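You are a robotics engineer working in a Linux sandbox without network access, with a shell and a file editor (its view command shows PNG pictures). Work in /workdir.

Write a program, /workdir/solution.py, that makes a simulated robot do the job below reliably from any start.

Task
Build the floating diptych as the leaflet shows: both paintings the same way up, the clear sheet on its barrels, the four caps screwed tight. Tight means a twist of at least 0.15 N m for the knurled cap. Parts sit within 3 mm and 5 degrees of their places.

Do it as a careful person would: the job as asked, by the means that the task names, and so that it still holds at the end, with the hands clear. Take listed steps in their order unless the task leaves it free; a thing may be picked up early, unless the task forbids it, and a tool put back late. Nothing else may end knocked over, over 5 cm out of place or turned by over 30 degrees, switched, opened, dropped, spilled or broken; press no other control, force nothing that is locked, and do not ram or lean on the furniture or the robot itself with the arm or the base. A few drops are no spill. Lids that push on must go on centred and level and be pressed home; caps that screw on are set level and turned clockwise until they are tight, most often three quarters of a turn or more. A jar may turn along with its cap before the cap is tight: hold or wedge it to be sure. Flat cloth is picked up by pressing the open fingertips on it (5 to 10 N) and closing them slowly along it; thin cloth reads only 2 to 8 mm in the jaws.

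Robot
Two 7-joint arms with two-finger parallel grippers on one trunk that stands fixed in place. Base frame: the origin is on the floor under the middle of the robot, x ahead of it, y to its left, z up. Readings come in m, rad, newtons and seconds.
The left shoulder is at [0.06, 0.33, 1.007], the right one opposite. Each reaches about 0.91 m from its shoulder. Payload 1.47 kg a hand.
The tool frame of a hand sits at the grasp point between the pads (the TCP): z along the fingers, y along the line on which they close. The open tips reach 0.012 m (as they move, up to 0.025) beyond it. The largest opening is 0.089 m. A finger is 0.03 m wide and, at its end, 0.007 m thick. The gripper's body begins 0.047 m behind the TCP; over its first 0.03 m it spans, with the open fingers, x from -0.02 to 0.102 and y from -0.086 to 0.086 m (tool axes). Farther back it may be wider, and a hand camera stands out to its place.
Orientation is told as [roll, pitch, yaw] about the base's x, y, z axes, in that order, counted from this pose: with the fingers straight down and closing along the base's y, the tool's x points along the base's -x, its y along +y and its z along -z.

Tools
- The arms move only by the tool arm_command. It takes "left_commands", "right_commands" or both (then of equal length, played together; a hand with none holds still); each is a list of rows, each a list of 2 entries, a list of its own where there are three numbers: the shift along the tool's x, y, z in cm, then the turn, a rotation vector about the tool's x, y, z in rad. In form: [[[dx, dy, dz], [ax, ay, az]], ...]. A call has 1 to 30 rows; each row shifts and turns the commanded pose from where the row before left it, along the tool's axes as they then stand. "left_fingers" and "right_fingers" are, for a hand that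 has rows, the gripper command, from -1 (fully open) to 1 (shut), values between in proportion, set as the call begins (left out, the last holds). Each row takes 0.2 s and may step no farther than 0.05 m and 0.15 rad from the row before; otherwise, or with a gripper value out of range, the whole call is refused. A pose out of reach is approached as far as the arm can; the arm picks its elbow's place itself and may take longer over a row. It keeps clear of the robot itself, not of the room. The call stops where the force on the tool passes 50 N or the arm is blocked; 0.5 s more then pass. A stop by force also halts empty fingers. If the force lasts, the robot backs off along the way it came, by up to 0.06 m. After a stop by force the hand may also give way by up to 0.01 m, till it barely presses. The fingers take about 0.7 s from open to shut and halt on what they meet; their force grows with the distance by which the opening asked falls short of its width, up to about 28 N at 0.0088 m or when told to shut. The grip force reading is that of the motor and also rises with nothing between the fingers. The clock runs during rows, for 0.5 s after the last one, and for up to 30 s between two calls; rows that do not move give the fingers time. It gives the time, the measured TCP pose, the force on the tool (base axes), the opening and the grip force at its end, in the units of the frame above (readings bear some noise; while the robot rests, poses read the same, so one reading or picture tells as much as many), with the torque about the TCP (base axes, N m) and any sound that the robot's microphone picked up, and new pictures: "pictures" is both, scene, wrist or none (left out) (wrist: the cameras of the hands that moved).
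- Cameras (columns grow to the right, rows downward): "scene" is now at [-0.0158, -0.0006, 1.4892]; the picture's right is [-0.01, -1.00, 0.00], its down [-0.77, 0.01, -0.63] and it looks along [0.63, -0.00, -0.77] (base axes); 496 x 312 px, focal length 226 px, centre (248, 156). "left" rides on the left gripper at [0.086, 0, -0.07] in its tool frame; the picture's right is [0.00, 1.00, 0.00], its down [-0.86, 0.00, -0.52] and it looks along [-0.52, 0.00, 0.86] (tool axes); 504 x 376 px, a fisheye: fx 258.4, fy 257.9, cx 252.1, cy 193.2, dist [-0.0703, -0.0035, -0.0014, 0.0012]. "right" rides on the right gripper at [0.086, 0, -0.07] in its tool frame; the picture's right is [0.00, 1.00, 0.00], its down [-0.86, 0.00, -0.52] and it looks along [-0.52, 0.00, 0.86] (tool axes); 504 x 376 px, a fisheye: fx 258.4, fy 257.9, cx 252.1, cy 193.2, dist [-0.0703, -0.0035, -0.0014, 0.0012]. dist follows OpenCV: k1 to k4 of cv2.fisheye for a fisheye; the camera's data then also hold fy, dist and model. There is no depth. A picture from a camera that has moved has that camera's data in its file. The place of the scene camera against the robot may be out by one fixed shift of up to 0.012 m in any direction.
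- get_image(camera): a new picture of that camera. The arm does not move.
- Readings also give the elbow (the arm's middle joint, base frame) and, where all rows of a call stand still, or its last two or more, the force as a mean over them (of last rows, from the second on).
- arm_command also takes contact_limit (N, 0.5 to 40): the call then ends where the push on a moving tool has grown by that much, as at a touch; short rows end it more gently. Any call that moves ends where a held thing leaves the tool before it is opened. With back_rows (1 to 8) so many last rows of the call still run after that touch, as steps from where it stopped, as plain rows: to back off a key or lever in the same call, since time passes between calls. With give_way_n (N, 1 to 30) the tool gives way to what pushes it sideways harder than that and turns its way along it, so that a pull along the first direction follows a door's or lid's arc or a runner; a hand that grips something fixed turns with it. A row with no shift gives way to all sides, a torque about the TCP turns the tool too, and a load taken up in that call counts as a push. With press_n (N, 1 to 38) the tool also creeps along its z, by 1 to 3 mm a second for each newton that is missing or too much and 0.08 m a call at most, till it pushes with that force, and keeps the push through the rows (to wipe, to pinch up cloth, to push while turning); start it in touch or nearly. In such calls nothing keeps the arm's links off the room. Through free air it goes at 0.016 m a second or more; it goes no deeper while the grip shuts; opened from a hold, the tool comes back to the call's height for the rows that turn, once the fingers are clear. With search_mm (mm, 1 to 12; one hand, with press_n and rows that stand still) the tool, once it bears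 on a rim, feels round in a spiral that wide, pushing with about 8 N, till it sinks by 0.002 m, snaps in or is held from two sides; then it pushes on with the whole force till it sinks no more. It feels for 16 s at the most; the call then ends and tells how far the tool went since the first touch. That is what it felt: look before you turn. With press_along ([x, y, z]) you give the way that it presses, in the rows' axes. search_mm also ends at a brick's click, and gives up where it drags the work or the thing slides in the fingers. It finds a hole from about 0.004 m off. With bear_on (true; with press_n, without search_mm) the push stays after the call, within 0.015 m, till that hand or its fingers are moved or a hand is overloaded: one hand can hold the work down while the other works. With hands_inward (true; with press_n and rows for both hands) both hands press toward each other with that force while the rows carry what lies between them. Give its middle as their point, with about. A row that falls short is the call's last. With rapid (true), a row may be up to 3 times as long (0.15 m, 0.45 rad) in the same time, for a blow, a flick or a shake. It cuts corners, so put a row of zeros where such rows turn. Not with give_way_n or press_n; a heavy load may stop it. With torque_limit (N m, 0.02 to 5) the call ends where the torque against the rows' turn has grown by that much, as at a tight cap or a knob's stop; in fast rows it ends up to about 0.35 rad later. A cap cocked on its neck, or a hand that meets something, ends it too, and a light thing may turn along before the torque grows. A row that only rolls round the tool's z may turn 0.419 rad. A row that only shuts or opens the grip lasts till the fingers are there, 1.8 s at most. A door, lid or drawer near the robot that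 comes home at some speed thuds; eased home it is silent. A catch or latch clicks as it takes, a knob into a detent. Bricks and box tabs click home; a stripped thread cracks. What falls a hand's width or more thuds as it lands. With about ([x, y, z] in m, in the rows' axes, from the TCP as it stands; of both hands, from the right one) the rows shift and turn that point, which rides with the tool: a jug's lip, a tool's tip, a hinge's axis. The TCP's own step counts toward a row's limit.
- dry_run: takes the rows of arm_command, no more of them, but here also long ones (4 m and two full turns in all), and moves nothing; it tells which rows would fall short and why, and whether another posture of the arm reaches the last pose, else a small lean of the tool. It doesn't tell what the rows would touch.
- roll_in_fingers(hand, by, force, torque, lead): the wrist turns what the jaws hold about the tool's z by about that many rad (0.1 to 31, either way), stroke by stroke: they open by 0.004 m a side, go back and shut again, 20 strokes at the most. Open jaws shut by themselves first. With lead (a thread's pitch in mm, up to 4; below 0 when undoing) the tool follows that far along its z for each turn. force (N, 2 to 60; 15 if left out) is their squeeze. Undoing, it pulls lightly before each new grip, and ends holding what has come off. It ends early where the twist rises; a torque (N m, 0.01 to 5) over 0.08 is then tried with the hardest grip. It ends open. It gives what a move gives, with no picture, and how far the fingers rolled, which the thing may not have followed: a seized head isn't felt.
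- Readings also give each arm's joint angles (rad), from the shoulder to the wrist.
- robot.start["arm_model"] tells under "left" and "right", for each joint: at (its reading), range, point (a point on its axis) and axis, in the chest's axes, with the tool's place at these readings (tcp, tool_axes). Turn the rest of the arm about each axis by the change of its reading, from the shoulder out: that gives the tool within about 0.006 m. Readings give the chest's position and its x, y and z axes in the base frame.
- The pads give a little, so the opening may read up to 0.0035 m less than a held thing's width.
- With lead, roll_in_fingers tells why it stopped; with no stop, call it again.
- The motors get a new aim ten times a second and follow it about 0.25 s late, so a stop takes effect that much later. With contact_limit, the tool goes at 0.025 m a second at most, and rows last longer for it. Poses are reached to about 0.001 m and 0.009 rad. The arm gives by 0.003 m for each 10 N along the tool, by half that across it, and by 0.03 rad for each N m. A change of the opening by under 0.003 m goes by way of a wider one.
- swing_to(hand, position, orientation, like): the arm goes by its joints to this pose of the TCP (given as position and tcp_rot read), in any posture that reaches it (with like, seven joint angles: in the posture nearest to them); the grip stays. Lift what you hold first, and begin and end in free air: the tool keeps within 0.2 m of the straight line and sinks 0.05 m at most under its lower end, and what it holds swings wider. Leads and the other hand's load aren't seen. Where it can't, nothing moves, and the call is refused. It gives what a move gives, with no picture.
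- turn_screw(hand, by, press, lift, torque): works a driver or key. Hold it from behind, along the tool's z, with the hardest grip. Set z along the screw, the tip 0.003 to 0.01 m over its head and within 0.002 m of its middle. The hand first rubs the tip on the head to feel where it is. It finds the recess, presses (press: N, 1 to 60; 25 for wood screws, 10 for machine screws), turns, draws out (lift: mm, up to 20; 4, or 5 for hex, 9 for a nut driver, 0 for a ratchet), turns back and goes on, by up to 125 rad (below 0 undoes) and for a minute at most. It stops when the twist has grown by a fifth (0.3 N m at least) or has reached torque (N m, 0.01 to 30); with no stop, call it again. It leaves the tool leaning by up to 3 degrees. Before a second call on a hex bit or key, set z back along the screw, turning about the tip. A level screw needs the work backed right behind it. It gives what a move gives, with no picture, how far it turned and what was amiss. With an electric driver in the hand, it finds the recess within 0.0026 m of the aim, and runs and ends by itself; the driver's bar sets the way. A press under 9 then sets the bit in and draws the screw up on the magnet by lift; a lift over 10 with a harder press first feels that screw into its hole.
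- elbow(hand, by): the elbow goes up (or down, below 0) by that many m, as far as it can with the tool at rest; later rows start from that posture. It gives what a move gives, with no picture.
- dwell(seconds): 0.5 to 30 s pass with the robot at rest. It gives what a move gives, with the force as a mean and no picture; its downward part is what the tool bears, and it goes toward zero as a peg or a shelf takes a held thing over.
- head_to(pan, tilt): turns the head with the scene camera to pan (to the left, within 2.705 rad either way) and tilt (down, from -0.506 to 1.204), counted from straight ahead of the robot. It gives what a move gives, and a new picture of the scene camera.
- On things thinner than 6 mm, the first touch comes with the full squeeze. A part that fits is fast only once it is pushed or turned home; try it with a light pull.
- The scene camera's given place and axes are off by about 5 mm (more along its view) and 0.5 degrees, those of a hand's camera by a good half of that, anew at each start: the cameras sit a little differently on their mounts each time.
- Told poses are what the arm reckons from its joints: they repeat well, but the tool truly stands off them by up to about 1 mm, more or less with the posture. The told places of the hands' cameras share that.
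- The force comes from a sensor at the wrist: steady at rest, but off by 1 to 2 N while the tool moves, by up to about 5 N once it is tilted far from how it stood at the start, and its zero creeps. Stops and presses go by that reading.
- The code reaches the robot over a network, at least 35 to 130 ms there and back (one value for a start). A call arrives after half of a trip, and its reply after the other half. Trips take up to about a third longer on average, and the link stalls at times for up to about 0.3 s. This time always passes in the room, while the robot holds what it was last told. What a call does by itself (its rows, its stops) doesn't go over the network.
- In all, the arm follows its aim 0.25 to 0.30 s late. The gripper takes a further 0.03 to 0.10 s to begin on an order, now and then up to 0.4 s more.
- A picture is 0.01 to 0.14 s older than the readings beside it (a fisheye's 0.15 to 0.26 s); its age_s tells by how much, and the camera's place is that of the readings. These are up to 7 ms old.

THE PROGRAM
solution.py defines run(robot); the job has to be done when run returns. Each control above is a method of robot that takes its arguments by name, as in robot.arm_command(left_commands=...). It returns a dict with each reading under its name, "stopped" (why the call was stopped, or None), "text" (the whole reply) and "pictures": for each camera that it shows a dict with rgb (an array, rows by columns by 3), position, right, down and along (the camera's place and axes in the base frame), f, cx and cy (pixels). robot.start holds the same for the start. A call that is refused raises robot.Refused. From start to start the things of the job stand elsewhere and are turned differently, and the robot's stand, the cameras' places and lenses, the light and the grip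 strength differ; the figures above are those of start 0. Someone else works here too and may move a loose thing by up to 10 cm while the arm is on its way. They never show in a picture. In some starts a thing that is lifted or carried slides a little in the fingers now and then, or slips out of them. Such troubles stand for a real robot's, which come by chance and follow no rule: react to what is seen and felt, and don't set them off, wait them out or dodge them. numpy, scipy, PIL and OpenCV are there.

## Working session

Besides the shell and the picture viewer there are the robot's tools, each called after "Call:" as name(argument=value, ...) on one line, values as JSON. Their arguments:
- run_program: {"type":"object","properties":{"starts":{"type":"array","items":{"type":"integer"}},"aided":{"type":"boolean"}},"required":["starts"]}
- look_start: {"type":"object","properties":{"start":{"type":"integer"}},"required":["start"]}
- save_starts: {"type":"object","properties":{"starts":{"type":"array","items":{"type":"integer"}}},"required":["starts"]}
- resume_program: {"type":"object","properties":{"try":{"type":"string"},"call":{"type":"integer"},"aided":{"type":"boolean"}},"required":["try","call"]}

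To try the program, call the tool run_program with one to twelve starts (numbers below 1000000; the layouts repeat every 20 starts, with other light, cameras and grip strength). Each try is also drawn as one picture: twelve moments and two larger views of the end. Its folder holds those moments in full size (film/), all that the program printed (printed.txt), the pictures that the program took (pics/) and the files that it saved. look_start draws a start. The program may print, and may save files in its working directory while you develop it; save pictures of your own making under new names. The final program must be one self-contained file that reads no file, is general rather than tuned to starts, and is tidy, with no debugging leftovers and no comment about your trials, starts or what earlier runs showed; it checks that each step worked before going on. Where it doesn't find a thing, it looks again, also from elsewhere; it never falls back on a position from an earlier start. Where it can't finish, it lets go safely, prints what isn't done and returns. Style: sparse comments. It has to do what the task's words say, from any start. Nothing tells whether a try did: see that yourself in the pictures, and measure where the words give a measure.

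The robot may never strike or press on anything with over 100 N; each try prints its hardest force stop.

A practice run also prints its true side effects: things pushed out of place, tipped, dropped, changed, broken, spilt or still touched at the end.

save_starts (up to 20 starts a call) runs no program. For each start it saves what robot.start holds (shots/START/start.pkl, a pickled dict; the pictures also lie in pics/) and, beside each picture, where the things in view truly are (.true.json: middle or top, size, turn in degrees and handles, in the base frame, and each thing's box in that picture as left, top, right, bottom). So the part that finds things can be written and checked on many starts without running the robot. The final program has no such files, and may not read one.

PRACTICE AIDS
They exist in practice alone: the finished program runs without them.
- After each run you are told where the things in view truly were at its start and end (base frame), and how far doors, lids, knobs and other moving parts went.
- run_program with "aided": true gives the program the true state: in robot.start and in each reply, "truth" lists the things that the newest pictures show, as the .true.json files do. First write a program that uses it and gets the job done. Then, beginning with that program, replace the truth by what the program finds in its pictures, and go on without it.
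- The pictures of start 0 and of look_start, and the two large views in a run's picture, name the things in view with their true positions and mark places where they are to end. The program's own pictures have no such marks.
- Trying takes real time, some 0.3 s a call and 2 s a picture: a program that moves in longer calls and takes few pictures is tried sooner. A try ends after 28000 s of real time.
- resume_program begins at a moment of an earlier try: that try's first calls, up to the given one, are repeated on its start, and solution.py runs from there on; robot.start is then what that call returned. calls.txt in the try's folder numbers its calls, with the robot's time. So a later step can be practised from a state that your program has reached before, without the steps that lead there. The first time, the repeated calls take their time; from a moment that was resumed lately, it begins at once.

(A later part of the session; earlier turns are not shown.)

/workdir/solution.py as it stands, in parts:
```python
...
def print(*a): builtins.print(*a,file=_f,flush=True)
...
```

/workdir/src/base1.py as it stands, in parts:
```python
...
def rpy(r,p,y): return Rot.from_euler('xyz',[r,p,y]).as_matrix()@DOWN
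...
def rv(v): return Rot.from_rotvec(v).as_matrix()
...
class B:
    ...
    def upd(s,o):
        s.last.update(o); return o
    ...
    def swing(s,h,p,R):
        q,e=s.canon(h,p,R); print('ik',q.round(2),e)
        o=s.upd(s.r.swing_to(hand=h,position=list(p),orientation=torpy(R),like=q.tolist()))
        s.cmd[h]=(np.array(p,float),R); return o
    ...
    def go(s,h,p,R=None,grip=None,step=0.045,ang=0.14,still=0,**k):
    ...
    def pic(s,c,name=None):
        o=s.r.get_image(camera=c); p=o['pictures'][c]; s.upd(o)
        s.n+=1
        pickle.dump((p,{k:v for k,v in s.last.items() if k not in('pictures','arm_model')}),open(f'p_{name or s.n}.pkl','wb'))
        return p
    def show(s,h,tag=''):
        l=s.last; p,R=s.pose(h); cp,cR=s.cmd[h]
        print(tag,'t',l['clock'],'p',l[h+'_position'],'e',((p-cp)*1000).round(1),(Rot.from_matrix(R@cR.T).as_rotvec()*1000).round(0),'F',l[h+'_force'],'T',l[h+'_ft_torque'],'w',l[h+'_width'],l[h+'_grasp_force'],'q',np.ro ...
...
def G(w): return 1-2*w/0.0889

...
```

```bash
cd /workdir; R=$(ls -d runs/* | tail -1); cat $R/log.txt | sed 's/ q \[.*//' | cut -c1-500; tail -1 $R/calls.txt; ls $R
```

```text
at t 162.7 p [0.4065, -0.2112, 0.7776] e [-0.5 -0.2  0.2] [2. 0. 2.] F [-0.4, -0.3, 0.8] T [0.04, -0.07, -0.02] w 0.0443 0.0
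grip t 164.4 p [0.4065, -0.2112, 0.7778] e [-0.5 -0.2  0.4] [2. 0. 2.] F [-0.3, 0.2, 1.3] T [0.02, -0.06, -0.02] w 0.0248 18.9
over t 170.0 p [0.4944, 0.2097, 0.8362] e [-0.6 -0.3 -0.2] [-2. -0.  2.] F [-0.6, 0.1, 0.5] T [-0.01, -0.1, -0.01] w 0.0248 18.7
set t 172.2 p [0.4941, 0.2103, 0.8249] e [-0.9  0.3 -0. ] [-2.  2.  2.] F [-0.8, 0.0, 1.2] T [0.03, -0.11, -0.01] w 0.0251 18.8
   EXTRA ["stopped in row 8 (right hand): the force on the tool changed by as much as was asked; the commanded pose now lies on the row's line, as far along as the tool got"]
roll t 221.1 p [0.4946, 0.2104, 0.8224] e [-0.4  0.4 -2.5] [-22.   5. 568.] F [-0.5, -0.3, 0.7] T [0.04, -0.08, 0.0] w 0.0383 0.1
   EXTRA ['fingers rolled: 12.008', 'strokes: 6']
[{'name': 'knurled cap', 'centre': [0.495, 0.21, 0.801], 'size': [0.025, 0.025, 0.014], 'yaw': -45.0, 'tilt': 0, 'foot_top_z': [0.794, 0.808]}]
roll t 268.4 p [0.4957, 0.2108, 0.8221] e [ 0.7  0.8 -2.8] [-18.  -1. 170.] F [-0.1, -0.4, 0.6] T [0.05, -0.02, 0.0] w 0.0383 0.0
   EXTRA ['fingers rolled: 7.732', 'strokes: 6', 'stopped: the twist at the wrist rose to the torque asked for']
[{'name': 'knurled cap', 'centre': [0.496, 0.21, 0.8], 'size': [0.025, 0.025, 0.014], 'yaw': -96.0, 'tilt': 0, 'foot_top_z': [0.793, 0.807]}]
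at t 277.3 p [0.2248, -0.0576, 0.7669] e [-1.2  0.4 -1.5] [ 3. -1. -2.] F [-0.1, -0.2, 0.6] T [0.03, -0.01, 0.0] w 0.0451 0.1
grip t 279.1 p [0.2248, -0.0577, 0.7668] e [-1.2  0.3 -1.6] [ 3. -1. -2.] F [0.0, -0.3, 0.6] T [0.03, 0.01, 0.0] w 0.0251 18.2
over t 283.5 p [0.4939, 0.0295, 0.8355] e [-1.1 -0.5 -0.9] [ 4. -2. -2.] F [-0.1, -0.2, 0.0] T [0.02, -0.01, -0.01] w 0.0251 17.6
set t 285.9 p [0.4934, 0.0297, 0.8227] e [-1.6 -0.3 -0. ] [ 4. -0. -2.] F [0.5, 0.2, -1.5] T [0.05, 0.0, 0.0] w 0.0251 17.0
   EXTRA ["stopped in row 8 (right hand): the force on the tool changed by as much as was asked; the commanded pose now lies on the row's line, as far along as the tool got"]
roll t 326.6 p [0.4937, 0.0281, 0.8222] e [-1.3 -1.9 -0.5] [-1.000e+00 -6.000e+00 -2.587e+03] F [0.2, -0.4, 0.6] T [0.05, 0.04, -0.01] w 0.0383 0.0
   EXTRA ['fingers rolled: 12.008', 'strokes: 5']
[{'name': 'knurled cap', 'centre': [0.494, 0.028, 0.801], 'size': [0.025, 0.025, 0.014], 'yaw': -14.0, 'tilt': 0, 'foot_top_z': [0.794, 0.808]}]
roll t 372.6 p [0.4939, 0.0285, 0.8211] e [-1.1 -1.5 -1.6] [  -1.   -2. -721.] F [0.2, -0.7, 0.7] T [0.09, 0.05, -0.01] w 0.0383 0.0
   EXTRA ['fingers rolled: 7.226', 'strokes: 5', 'stopped: the twist at the wrist rose to the torque asked for']
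[{'name': 'knurled cap', 'centre': [0.494, 0.028, 0.8], 'size': [0.025, 0.025, 0.014], 'yaw': -65.0, 'tilt': 0, 'foot_top_z': [0.793, 0.807]}]
at t 382.3 p [0.3173, -0.2414, 0.7777] e [ 0.3 -1.4  0.3] [ 2. -2.  4.] F [0.2, -0.7, 0.8] T [0.1, 0.03, -0.01] w 0.0443 0.0
grip t 384.1 p [0.3172, -0.2415, 0.7776] e [ 0.2 -1.5  0.2] [ 2. -2.  4.] F [0.1, -0.6, 1.0] T [0.09, 0.03, -0.01] w 0.0251 19.1
over t 389.4 p [0.3749, 0.209, 0.8369] e [-0.1 -1.   0.5] [ 2. -2.  4.] F [-0.2, -1.0, 0.4] T [0.13, -0.01, -0.01] w 0.0251 19.1
set t 391.9 p [0.3756, 0.209, 0.8246] e [ 0.6 -1.  -0. ] [ 2. -2.  2.] F [0.5, -0.8, 1.1] T [0.11, 0.01, -0.02] w 0.0251 19.2
   EXTRA ["stopped in row 9 (right hand): the force on the tool changed by as much as was asked; the commanded pose now lies on the row's line, as far along as the tool got"]
turn t 393.3 p [0.3756, 0.2089, 0.8245] e [ 0.6 -1.1 -0.1] [   2.   -2. -396.] F [0.4, -0.9, 1.1] T [0.12, 0.0, -0.02] w 0.0251 19.1
turn t 394.7 p [0.3755, 0.2089, 0.8245] e [ 0.5 -1.1 -0.1] [   1.   -3. -794.] F [0.1, -0.7, 1.1] T [0.15, 0.02, 0.0] w 0.0251 19.5
turn t 396.1 p [0.3754, 0.2089, 0.8244] e [ 0.4 -1.1 -0.2] [ 1.000e+00 -3.000e+00 -1.198e+03] F [-0.6, -1.6, 3.8] T [0.1, 0.01, 0.0] w 0.0251 19.2
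turn t 397.5 p [0.3753, 0.2089, 0.8243] e [ 0.3 -1.1 -0.3] [-1.000e+00 -2.000e+00 -1.597e+03] F [-0.5, -1.4, 3.4] T [0.1, 0.03, 0.0] w 0.0251 19.2
   EXTRA []
[{'name': 'knurled cap', 'centre': [0.376, 0.209, 0.803], 'size': [0.025, 0.025, 0.014], 'yaw': 32.0, 'tilt': 0, 'foot_top_z': [0.796, 0.81]}]
turn t 405.5 p [0.3754, 0.2089, 0.8237] e [ 0.1  0.  -0.6] [   0.    1. -403.] F [-0.2, -1.5, 2.9] T [0.12, 0.04, 0.01] w 0.0251 17.9
turn t 406.9 p [0.3754, 0.2089, 0.8236] e [ 0.1  0.  -0.7] [   3.    1. -805.] F [-0.6, -1.2, 3.6] T [0.12, 0.01, 0.0] w 0.0251 17.8
turn t 408.3 p [0.3754, 0.2089, 0.8235] e [ 0.1  0.  -0.8] [ 3.000e+00  1.000e+00 -1.205e+03] F [0.1, -0.5, 1.6] T [0.13, -0.02, 0.0] w 0.0251 18.0
turn t 409.7 p [0.3754, 0.2089, 0.8234] e [ 0.1  0.  -0.9] [    2.     2. -1604.] F [-0.7, -1.8, 3.6] T [0.14, 0.03, 0.01] w 0.0251 18.1
   EXTRA []
[{'name': 'knurled cap', 'centre': [0.376, 0.209, 0.802], 'size': [0.025, 0.025, 0.014], 'yaw': -60.0, 'tilt': 0, 'foot_top_z': [0.795, 0.809]}]
turn t 417.2 p [0.3754, 0.2091, 0.8225] e [ 0.   0.2 -0.9] [   0.    0. -402.] F [-0.9, -2.6, 4.2] T [0.09, 0.0, 0.01] w 0.0251 17.2
turn t 418.6 p [0.3753, 0.2091, 0.8224] e [-0.1  0.2 -1. ] [   1.    2. -798.] F [0.1, -0.6, 1.2] T [0.16, 0.01, 0.0] w 0.0251 17.3
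turn t 420.0 p [0.3753, 0.2091, 0.8224] e [-0.1  0.2 -1. ] [ 1.000e+00  2.000e+00 -1.201e+03] F [-0.2, -1.6, 3.3] T [0.14, 0.0, 0.01] w 0.0251 17.4
turn t 421.4 p [0.3753, 0.2091, 0.8223] e [-0.1  0.2 -1.1] [    2.     2. -1599.] F [-0.8, -1.3, 3.6] T [0.11, -0.01, 0.01] w 0.0251 17.2
   EXTRA []
[{'name': 'knurled cap', 'centre': [0.376, 0.209, 0.802], 'size': [0.025, 0.025, 0.014], 'yaw': -152.0, 'tilt': 0, 'foot_top_z': [0.795, 0.809]}]
turn t 428.9 p [0.3748, 0.2097, 0.8212] e [-0.5  0.6 -1.1] [  -5.    1. -400.] F [-0.7, -1.9, 4.1] T [0.06, 0.04, 0.01] w 0.0248 18.7
turn t 430.4 p [0.375, 0.2099, 0.8212] e [-0.3  0.8 -1.1] [  -6.    2. -796.] F [-0.2, 1.7, 2.4] T [0.08, -0.03, 0.01] w 0.0248 18.5
turn t 431.8 p [0.3752, 0.21, 0.8211] e [-0.1  0.9 -1.2] [-1.000e+00  4.000e+00 -1.201e+03] F [-0.1, 1.9, 2.7] T [0.21, 0.02, 0.01] w 0.0248 18.2
turn t 433.2 p [0.3755, 0.2097, 0.8211] e [ 0.2  0.6 -1.2] [   -2.     5. -1599.] F [-1.0, 1.8, 3.3] T [0.15, -0.07, 0.0] w 0.0248 18.5
   EXTRA []
[{'name': 'knurled cap', 'centre': [0.376, 0.209, 0.802], 'size': [0.025, 0.025, 0.014], 'yaw': 117.0, 'tilt': 0, 'foot_top_z': [0.795, 0.809]}]
turn t 440.7 p [0.3752, 0.2093, 0.82] e [-0.3 -0.4 -1.1] [  -7.   -1. -403.] F [-0.8, -1.7, 3.0] T [0.15, -0.01, -0.01] w 0.0251 17.6
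turn t 442.1 p [0.3752, 0.2093, 0.8199] e [-0.3 -0.4 -1.2] [  -6.   -3. -803.] F [0.0, -1.1, 2.7] T [0.16, -0.03, 0.0] w 0.0251 16.2
turn t 443.5 p [0.3753, 0.2093, 0.8198] e [-0.2 -0.4 -1.3] [   -6.    -3. -1203.] F [0.2, -0.5, 1.6] T [0.15, -0.02, -0.01] w 0.0248 16.5
turn t 444.9 p [0.3753, 0.2094, 0.8196] e [-0.2 -0.3 -1.5] [   -4.    -4. -1604.] F [-0.7, -1.6, 3.3] T [0.14, -0.03, 0.0] w 0.0248 17.5
   EXTRA []
[{'name': 'knurled cap', 'centre': [0.376, 0.209, 0.802], 'size': [0.025, 0.025, 0.014], 'yaw': 25.0, 'tilt': 0, 'foot_top_z': [0.795, 0.809]}]
turn t 452.4 p [0.3755, 0.2094, 0.8184] e [ 0.2  0.  -1.2] [  -3.   -5. -400.] F [-0.6, -1.3, 3.1] T [0.11, 0.01, -0.03] w 0.0251 18.7
turn t 453.8 p [0.3755, 0.2094, 0.8183] e [ 0.2  0.  -1.3] [  -3.   -1. -795.] F [0.2, -1.1, 3.2] T [0.12, 0.04, 0.01] w 0.0251 18.7
turn t 455.2 p [0.3754, 0.2094, 0.8183] e [ 0.1  0.  -1.3] [    0.     0. -1201.] F [-0.2, -1.2, 1.7] T [0.15, -0.04, -0.02] w 0.0251 19.0
turn t 456.6 p [0.3755, 0.2094, 0.8183] e [ 0.2  0.  -1.3] [   -0.    -0. -1596.] F [-0.8, -1.7, 3.7] T [0.14, -0.02, 0.0] w 0.0251 18.9
   EXTRA []
[{'name': 'knurled cap', 'centre': [0.376, 0.209, 0.801], 'size': [0.025, 0.025, 0.014], 'yaw': -66.0, 'tilt': 0, 'foot_top_z': [0.794, 0.808]}]
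turn t 464.3 p [0.3744, 0.2097, 0.8181] e [-1.1  0.3 -0.2] [   0.    2. -400.] F [-2.8, 0.3, 3.0] T [0.11, -0.01, 0.03] w 0.0248 18.1
turn t 465.7 p [0.3747, 0.21, 0.8181] e [-0.8  0.6 -0.2] [   1.    2. -798.] F [-1.2, 0.6, 4.1] T [0.12, 0.06, 0.05] w 0.0248 17.6
turn t 467.1 p [0.3753, 0.2102, 0.8183] e [-0.2  0.8  0. ] [ 1.0e+00  2.0e+00 -1.2e+03] F [-1.2, 1.5, 2.7] T [0.14, 0.03, 0.04] w 0.0248 17.8
turn t 468.5 p [0.3756, 0.2101, 0.8183] e [0.1 0.7 0. ] [    0.     3. -1603.] F [-1.6, 0.8, 4.4] T [0.11, 0.03, 0.04] w 0.0248 18.1
   EXTRA []
[{'name': 'knurled cap', 'centre': [0.376, 0.209, 0.801], 'size': [0.025, 0.025, 0.014], 'yaw': -158.0, 'tilt': 0, 'foot_top_z': [0.794, 0.808]}]
turn t 477.1 p [0.3755, 0.2094, 0.8181] e [-0.1 -0.7 -0.2] [  -0.   -2. -402.] F [-0.1, 0.6, 0.7] T [0.18, 0.01, -0.01] w 0.0251 18.7
turn t 478.5 p [0.3755, 0.2094, 0.8181] e [-0.1 -0.7 -0.2] [  -1.   -2. -798.] F [-0.3, -1.2, 3.2] T [0.11, 0.0, 0.01] w 0.0251 18.4
turn t 480.1 p [0.3755, 0.2094, 0.8181] e [-0.1 -0.7 -0.2] [ 1.000e+00 -4.000e+00 -1.198e+03] F [0.0, -0.9, 3.2] T [0.11, 0.19, 0.06] w 0.0251 19.2
turn t 481.5 p [0.3756, 0.2094, 0.8181] e [ 0.  -0.7 -0.2] [   -0.    -0. -1599.] F [-0.4, -1.4, 3.6] T [0.15, 0.01, 0.01] w 0.0251 18.1
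   EXTRA []
[{'name': 'knurled cap', 'centre': [0.376, 0.209, 0.801], 'size': [0.025, 0.025, 0.014], 'yaw': 112.0, 'tilt': 0, 'foot_top_z': [0.794, 0.808]}]
at t 496.4 p [0.5667, -0.2793, 0.7783] e [-1.3 -1.3  0.9] [-2. -4. -2.] F [-0.2, -1.2, 0.7] T [0.18, -0.01, -0.02] w 0.0451 0.0
grip t 498.2 p [0.5667, -0.2791, 0.7783] e [-1.3 -1.1  0.9] [-2. -4. -2.] F [-0.2, -1.2, 0.8] T [0.18, 0.0, -0.01] w 0.0248 17.3
over t 503.1 p [0.3745, 0.0293, 0.8359] e [-0.5 -0.7 -0.5] [-2. -4. -2.] F [-0.3, -1.1, 0.3] T [0.16, -0.02, -0.01] w 0.0248 17.4
set t 504.9 p [0.375, 0.0294, 0.8295] e [ 0.  -0.6 -0. ] [-2. -4. -2.] F [-0.1, -1.2, 0.5] T [0.22, -0.02, -0.01] w 0.0248 17.3
   EXTRA ["stopped in row 6 (right hand): the force on the tool changed by as much as was asked; the commanded pose now lies on the row's line, as far along as the tool got"]
turn t 506.3 p [0.3755, 0.0294, 0.8295] e [ 0.5 -0.6 -0. ] [  -3.   -5. -402.] F [0.1, -1.7, 3.2] T [0.19, -0.02, 0.0] w 0.0248 17.3
turn t 507.7 p [0.3748, 0.0292, 0.8295] e [-0.2 -0.8 -0. ] [  -4.   -4. -798.] F [-0.5, -1.0, 1.2] T [0.17, 0.02, -0.01] w 0.0248 17.3
turn t 509.1 p [0.3755, 0.0292, 0.8295] e [ 0.5 -0.8 -0. ] [   -2.    -7. -1205.] F [0.9, -0.7, 2.6] T [0.16, -0.03, -0.02] w 0.0248 17.2
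turn t 510.6 p [0.3747, 0.0293, 0.8295] e [-0.3 -0.7 -0. ] [ 1.000e+00 -9.000e+00 -1.604e+03] F [-0.4, -1.9, 3.5] T [0.12, 0.01, -0.01] w 0.0248 17.9
   EXTRA []
[{'name': 'knurled cap', 'centre': [0.375, 0.028, 0.807], 'size': [0.025, 0.025, 0.014], 'yaw': -121.0, 'tilt': 1, 'foot_top_z': [0.8, 0.814]}]
turn t 518.1 p [0.3742, 0.0292, 0.8281] e [-0.5 -0.1 -1.4] [   1.    4. -398.] F [-0.9, -1.9, 2.7] T [0.12, -0.02, -0.01] w 0.0248 16.5
turn t 519.5 p [0.3742, 0.0291, 0.8281] e [-0.5 -0.2 -1.4] [  -1.    4. -796.] F [-2.6, -2.2, 2.0] T [0.19, -0.02, 0.0] w 0.0248 17.1
turn t 520.9 p [0.3741, 0.029, 0.828] e [-0.6 -0.3 -1.5] [-1.000e+00  6.000e+00 -1.199e+03] F [-2.3, -2.4, 1.9] T [0.17, -0.02, 0.02] w 0.0248 16.7
turn t 522.3 p [0.3742, 0.029, 0.8279] e [-0.5 -0.3 -1.6] [   -2.     6. -1599.] F [-3.8, -3.0, 3.7] T [0.17, -0.03, 0.01] w 0.0248 16.4
   EXTRA []
[{'name': 'knurled cap', 'centre': [0.374, 0.029, 0.803], 'size': [0.025, 0.025, 0.014], 'yaw': 152.0, 'tilt': 0, 'foot_top_z': [0.796, 0.81]}]
turn t 530.2 p [0.3746, 0.0288, 0.8277] e [ 0.4 -0.2 -0.2] [   1.   -3. -400.] F [-0.5, -1.8, 3.3] T [0.15, 0.0, 0.01] w 0.0248 18.6
turn t 531.6 p [0.3745, 0.0287, 0.8276] e [ 0.3 -0.3 -0.3] [   1.   -4. -796.] F [-1.0, -1.3, 3.2] T [0.15, -0.01, 0.01] w 0.0248 18.7
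turn t 533.0 p [0.3744, 0.0287, 0.8276] e [ 0.2 -0.3 -0.3] [   -3.    -4. -1200.] F [-3.0, -2.9, 4.1] T [0.17, -0.01, 0.01] w 0.0248 19.3
turn t 534.5 p [0.3743, 0.0286, 0.8274] e [ 0.1 -0.4 -0.5] [   -0.    -0. -1603.] F [-4.1, -2.3, 4.4] T [0.08, -0.03, 0.02] w 0.0248 18.8
   EXTRA []
[{'name': 'knurled cap', 'centre': [0.374, 0.029, 0.802], 'size': [0.025, 0.025, 0.014], 'yaw': 60.0, 'tilt': 0, 'foot_top_z': [0.795, 0.809]}]
turn t 542.4 p [0.375, 0.029, 0.8271] e [ 0.7  0.4 -0.3] [  -1.   -5. -397.] F [-0.5, -2.3, 3.0] T [0.11, 0.01, -0.01] w 0.0251 16.9
turn t 543.8 p [0.3748, 0.0287, 0.827] e [ 0.5  0.1 -0.4] [  -1.   -2. -798.] F [0.4, -3.3, 1.2] T [0.11, -0.02, 0.02] w 0.0251 17.5
turn t 545.2 p [0.3744, 0.0285, 0.8266] e [ 0.1 -0.1 -0.8] [   -5.    -3. -1201.] F [0.8, -3.6, 1.3] T [0.08, -0.03, 0.01] w 0.0251 16.8
turn t 546.6 p [0.3741, 0.0286, 0.8265] e [-0.2  0.  -0.9] [   -4.    -4. -1601.] F [-1.4, -4.2, 2.2] T [0.07, -0.04, 0.01] w 0.0251 16.9
   EXTRA []
[{'name': 'knurled cap', 'centre': [0.374, 0.029, 0.802], 'size': [0.025, 0.025, 0.014], 'yaw': -30.0, 'tilt': 0, 'foot_top_z': [0.795, 0.809]}]
turn t 554.5 p [0.3746, 0.0291, 0.8262] e [ 0.5  0.5 -0.3] [   2.   -1. -397.] F [-1.2, -1.7, 3.3] T [0.13, -0.01, 0.01] w 0.0251 18.2
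turn t 555.9 p [0.3746, 0.0288, 0.8259] e [ 0.5  0.2 -0.6] [   6.    1. -801.] F [-0.7, -2.0, 3.3] T [0.14, -0.01, -0.03] w 0.0251 18.4
turn t 557.3 p [0.3743, 0.0288, 0.8258] e [ 0.2  0.2 -0.7] [    4.    -2. -1199.] F [0.3, -3.3, 1.5] T [0.12, 0.03, 0.0] w 0.0251 17.8
turn t 558.7 p [0.374, 0.0286, 0.8261] e [-0.1  0.  -0.4] [    3.    -0. -1596.] F [-1.8, -3.3, 1.8] T [0.11, 0.0, -0.01] w 0.0251 18.3
   EXTRA []
[{'name': 'knurled cap', 'centre': [0.374, 0.029, 0.802], 'size': [0.025, 0.025, 0.014], 'yaw': -122.0, 'tilt': 0, 'foot_top_z': [0.795, 0.809]}]
turn t 566.2 p [0.3745, 0.0289, 0.8255] e [ 0.5  0.3 -0.6] [   4.   -3. -404.] F [-0.9, -1.4, 3.1] T [0.15, 0.04, -0.01] w 0.0251 17.7
turn t 567.6 p [0.3743, 0.0288, 0.8255] e [ 0.3  0.2 -0.6] [   2.   -3. -802.] F [0.3, -0.9, 0.8] T [0.12, 0.04, -0.02] w 0.0251 17.2
turn t 569.0 p [0.3743, 0.0286, 0.8255] e [ 0.3  0.  -0.6] [    7.     4. -1205.] F [-1.0, -1.2, 2.9] T [0.11, 0.05, 0.0] w 0.0251 17.1
turn t 570.4 p [0.3741, 0.0286, 0.8254] e [ 0.1  0.  -0.7] [    6.     2. -1601.] F [-2.4, -2.2, 1.9] T [0.15, -0.01, 0.0] w 0.0251 17.2
   EXTRA []
[{'name': 'knurled cap', 'centre': [0.374, 0.029, 0.802], 'size': [0.025, 0.025, 0.014], 'yaw': 147.0, 'tilt': 0, 'foot_top_z': [0.795, 0.809]}]
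turn t 577.9 p [0.3746, 0.0291, 0.8245] e [ 0.5  0.5 -0.9] [   2.    1. -402.] F [-0.7, -1.7, 3.1] T [0.13, 0.05, -0.02] w 0.0251 17.8
turn t 579.3 p [0.3746, 0.0291, 0.8244] e [ 0.5  0.5 -1. ] [   3.    1. -803.] F [-0.3, -1.7, 3.1] T [0.15, 0.04, 0.0] w 0.0251 18.1
turn t 580.7 p [0.3745, 0.029, 0.8243] e [ 0.4  0.4 -1.1] [ 3.000e+00  1.000e+00 -1.205e+03] F [-0.7, -1.2, 3.3] T [0.13, 0.03, -0.01] w 0.0251 18.1
turn t 582.1 p [0.3745, 0.0291, 0.8242] e [ 0.4  0.5 -1.2] [   -5.     2. -1603.] F [0.0, -0.5, 1.0] T [0.16, -0.01, 0.01] w 0.0251 18.2
   EXTRA []
[{'name': 'knurled cap', 'centre': [0.374, 0.029, 0.801], 'size': [0.025, 0.025, 0.014], 'yaw': 55.0, 'tilt': 0, 'foot_top_z': [0.794, 0.808]}]
turn t 589.6 p [0.3748, 0.0291, 0.8242] e [0.3 0.  0. ] [  -3.   -5. -397.] F [-0.6, -1.4, 3.4] T [0.12, 0.04, 0.0] w 0.0251 17.8
turn t 591.0 p [0.3747, 0.029, 0.8241] e [ 0.2 -0.1 -0.1] [  -4.   -4. -802.] F [-0.1, -0.7, 1.0] T [0.12, 0.0, 0.0] w 0.0251 17.5
turn t 592.5 p [0.3746, 0.0289, 0.8241] e [ 0.1 -0.2 -0.1] [   -5.    -3. -1199.] F [-1.0, -1.5, 3.3] T [0.13, 0.0, 0.0] w 0.0251 17.7
turn t 593.9 p [0.3745, 0.0288, 0.824] e [ 0.  -0.3 -0.2] [   -6.    -2. -1601.] F [-0.6, -1.5, 3.1] T [0.11, 0.03, 0.01] w 0.0251 17.9
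   EXTRA []
[{'name': 'knurled cap', 'centre': [0.375, 0.029, 0.801], 'size': [0.025, 0.025, 0.014], 'yaw': -36.0, 'tilt': 0, 'foot_top_z': [0.794, 0.808]}]
299 603.7 s get_image
calls.txt
film
film.png
log.txt
p_1.pkl
p_10.pkl
p_11.pkl
p_12.pkl
p_13.pkl
p_14.pkl
p_15.pkl
p_16.pkl
p_17.pkl
p_18.pkl
p_19.pkl
p_2.pkl
p_20.pkl
p_21.pkl
p_22.pkl
p_23.pkl
p_24.pkl
p_25.pkl
p_26.pkl
p_27.pkl
p_28.pkl
p_29.pkl
p_3.pkl
p_30.pkl
p_31.pkl
p_32.pkl
p_33.pkl
p_4.pkl
p_5.pkl
p_6.pkl
p_7.pkl
p_8.pkl
p_9.pkl
pics
printed.txt
solution.py
```

```bash
cd /workdir; for R in runs/005_start7 runs/006_start7 runs/007_start7; do python3 - $R <<'E'
import sys,os,glob,pickle
R=sys.argv[1]
fs=sorted(glob.glob(R+'/p_*.pkl'),key=lambda f:int(f.split('_')[-1][:-4]))
print(R,[(round(os.path.getmtime(f)-os.path.getmtime(fs[0])),round(pickle.load(open(f,'rb'))[1]['clock'])) for f in fs])
E
done; ls -la --time-style=full-iso runs/007_start7 | head -8; ls -la --time-style=full-iso runs solution.py; free -g; nproc
```

```text
runs/005_start7 [(0, 10), (7, 16), (19, 21), (28, 26), (36, 32), (44, 37), (58, 44), (66, 48), (77, 56), (96, 66), (109, 73), (116, 78), (134, 87), (148, 94), (153, 98), (165, 105), (175, 112), (181, 116), (193, 124), (203, 131), (205, 132)]
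runs/006_start7 [(0, 136), (2, 136), (13, 141), (14, 141), (15, 141), (20, 143), (30, 147), (36, 149), (37, 149), (38, 149), (49, 152), (56, 155), (57, 155), (62, 157)]
runs/007_start7 [(0, 160), (18, 170), (153, 221), (287, 268), (291, 271), (298, 275), (316, 284), (428, 327), (540, 373), (545, 376), (551, 380), (569, 389), (595, 398), (631, 410), (665, 421), (703, 433), (741, 445), (820, 457), (966, 468), (1075, 482), (1113, 490), (1118, 494), (1131, 503), (1154, 511), (1184, 522), (1210, 534), (1239, 547), (1277, 559), (1307, 570), (1343, 582), (1378, 594), (1393, 602), (1396, 604)]
total 19864
drwxr-xr-x 4 agent agent    4096 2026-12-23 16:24:09.514725517 +0000 .
drwxr-xr-x 8 agent agent    4096 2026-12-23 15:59:19.122654266 +0000 ..
-rw-r--r-- 1 agent agent    6880 1970-01-01 00:00:00.000000000 +0000 calls.txt
drwxr-xr-x 2 agent agent    4096 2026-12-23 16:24:09.438725513 +0000 film
-rw-r--r-- 1 agent agent 1460136 1970-01-01 00:00:00.000000000 +0000 film.png
-rw-r--r-- 1 agent agent   19301 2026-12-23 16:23:11.438274287 +0000 log.txt
-rw-r--r-- 1 agent agent  572034 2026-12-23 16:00:13.615279384 +0000 p_1.pkl
-rw-r--r-- 1 agent agent 7163 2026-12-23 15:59:03.899766790 +0000 solution.py

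runs:
total 32
drwxr-xr-x 8 agent agent 4096 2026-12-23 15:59:19.122654266 +0000 .
drwxr-xr-x 8 agent agent 4096 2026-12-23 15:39:07.135458814 +0000 ..
drwxr-xr-x 3 agent agent 4096 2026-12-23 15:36:05.182587627 +0000 002_start1
drwxr-xr-x 4 agent agent 4096 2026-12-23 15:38:45.742595303 +0000 003_start7
drwxr-xr-x 4 agent agent 4096 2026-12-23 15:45:47.414615462 +0000 004_start0
drwxr-xr-x 4 agent agent 4096 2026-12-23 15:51:54.086632991 +0000 005_start7
drwxr-xr-x 4 agent agent 4096 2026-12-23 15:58:25.442651700 +0000 006_start7
drwxr-xr-x 4 agent agent 4096 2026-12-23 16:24:09.514725517 +0000 007_start7
               total        used        free      shared  buff/cache   available
Mem:               3           0           3           0           0           3
Swap:              0           0           0
2
```

```bash
cd /workdir; cat src/base1.py > solution.py; cat >> solution.py <<'E'
def run(robot):
    b=B(robot); PI=math.pi; h='right'
    rng=np.random.default_rng(int(abs(robot.start['left_position'][0])*1e4))
    SH={'left':np.array([0.06,0.33]),'right':np.array([0.06,-0.33])}
    P=np.array([t for t in robot.start['truth'] if t['name']=='walnut plaque'][0]['centre'][:2])
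    def az(h,p): d=np.array(p[:2])-SH[h]; return math.atan2(d[1],d[0])
    def pose(h,c,z,psi,tilt=0,back=0):
        a=az(h,c); R=rv(np.array([math.sin(a),-math.cos(a),0])*tilt)@rpy(0,0,a+psi)
        return np.array([c[0],c[1],z])-R[:,0]*back,R
    psi={'left':PI,'right':PI}
    def to(h,p,R,ps):
        if abs(ps-psi[h])>2.2:
            m=(p+b.cmd[h][0])/2; b.go(h,m,pose(h,m,m[2],(ps+psi[h])/2)[1])
        b.go(h,p,R,still=1); psi[h]=ps
    b.swing('left',[0.3,0.55,1.05],rpy(0,0,PI))
    b.swing(h,[0.35,-0.5,1.05],rpy(0,0,PI))
    o=b.upd(robot.head_to(pan=0.0,tilt=0.9)); pickle.dump((o['pictures']['scene'],{'truth':o.get('truth')}),open('p_head.pkl','wb'))
    seen={}
    def note():
        for t in b.last['truth']: seen[(t['name'],round(t['centre'][0],2),round(t['centre'][1],2))]=t
    for k,(dx,dy) in enumerate(((-0.05,-0.40),(0.13,-0.38),(0.0,-0.15))):
        b.go(h,[P[0]+dx,P[1]+dy,0.98],rpy(0,0,PI/2+0.3*0),still=1); b.pic(h,f'sv{k}'); note()
    psi[h]=PI/2-az(h,b.cmd[h][0])
    def calib(h):
        for k,(ps,tl) in enumerate(((PI/3,0),(PI,0),(PI,0.5),(5*PI/3,0))):
            p,R=pose(h,P,0.87,ps,tl,0.033 if not tl else 0.0)
            if tl: p=np.r_[P,0.767]-R[:,2]*0.12+R[:,0]*0.01
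            to(h,p,R,ps); b.pic(h,f'c{h[0]}{k}'); note()
    calib(h)
    parts=[t for t in seen.values() if t['name'].split()[1] in('barrel','cap','painting')]
    k=0
    while parts:
        parts.sort(key=lambda t:np.linalg.norm(np.array(t['centre'][:2])-b.cmd[h][0][:2])); t=parts.pop(0); c=np.array(t['centre'])
        d=np.linalg.norm(c[:2]-SH[h]); tl=0.0; ps=float(np.clip(psi[h]+rng.uniform(-0.9,0.9),1.5,4.7))
        if d>0.70: tl=0.6; ps=PI
        if d<0.25: tl=-0.25; ps=PI
        if c[0]>P[0]+0.13 and c[1]>P[1]-0.36 and d<=0.70: ps=1.3
        p,R=pose(h,c,c[2],ps,tl); p=p-R[:,2]*(0.085 if 'paint' in t['name'] else 0.07)
        if c[0]>P[0]+0.13 and c[1]>P[1]-0.3: p=p+[0,-0.02,0]
        b.go(h,b.cmd[h][0],grip=G(0.0889 if 'paint' in t['name'] else 0.05)) if False else None
        to(h,p,R,ps); b.last['aim']=t; b.pic(h,f'o{k}'); b.show(h,t['name']); k+=1
    b.go(h,[0.4,-0.35,0.95],rpy(0,0,PI))
    h='left'
    b.go(h,[P[0]-0.04,P[1]+0.3,0.91],rpy(0,0,PI),still=1); b.pic(h,'sh0')
    b.go(h,[P[0]-0.01,P[1]+0.33,0.91],rpy(0,0,PI/2),still=1); b.pic(h,'sh1'); psi[h]=PI/2-az(h,b.cmd[h][0])
    calib(h)
E
```

```text
(no output)
```

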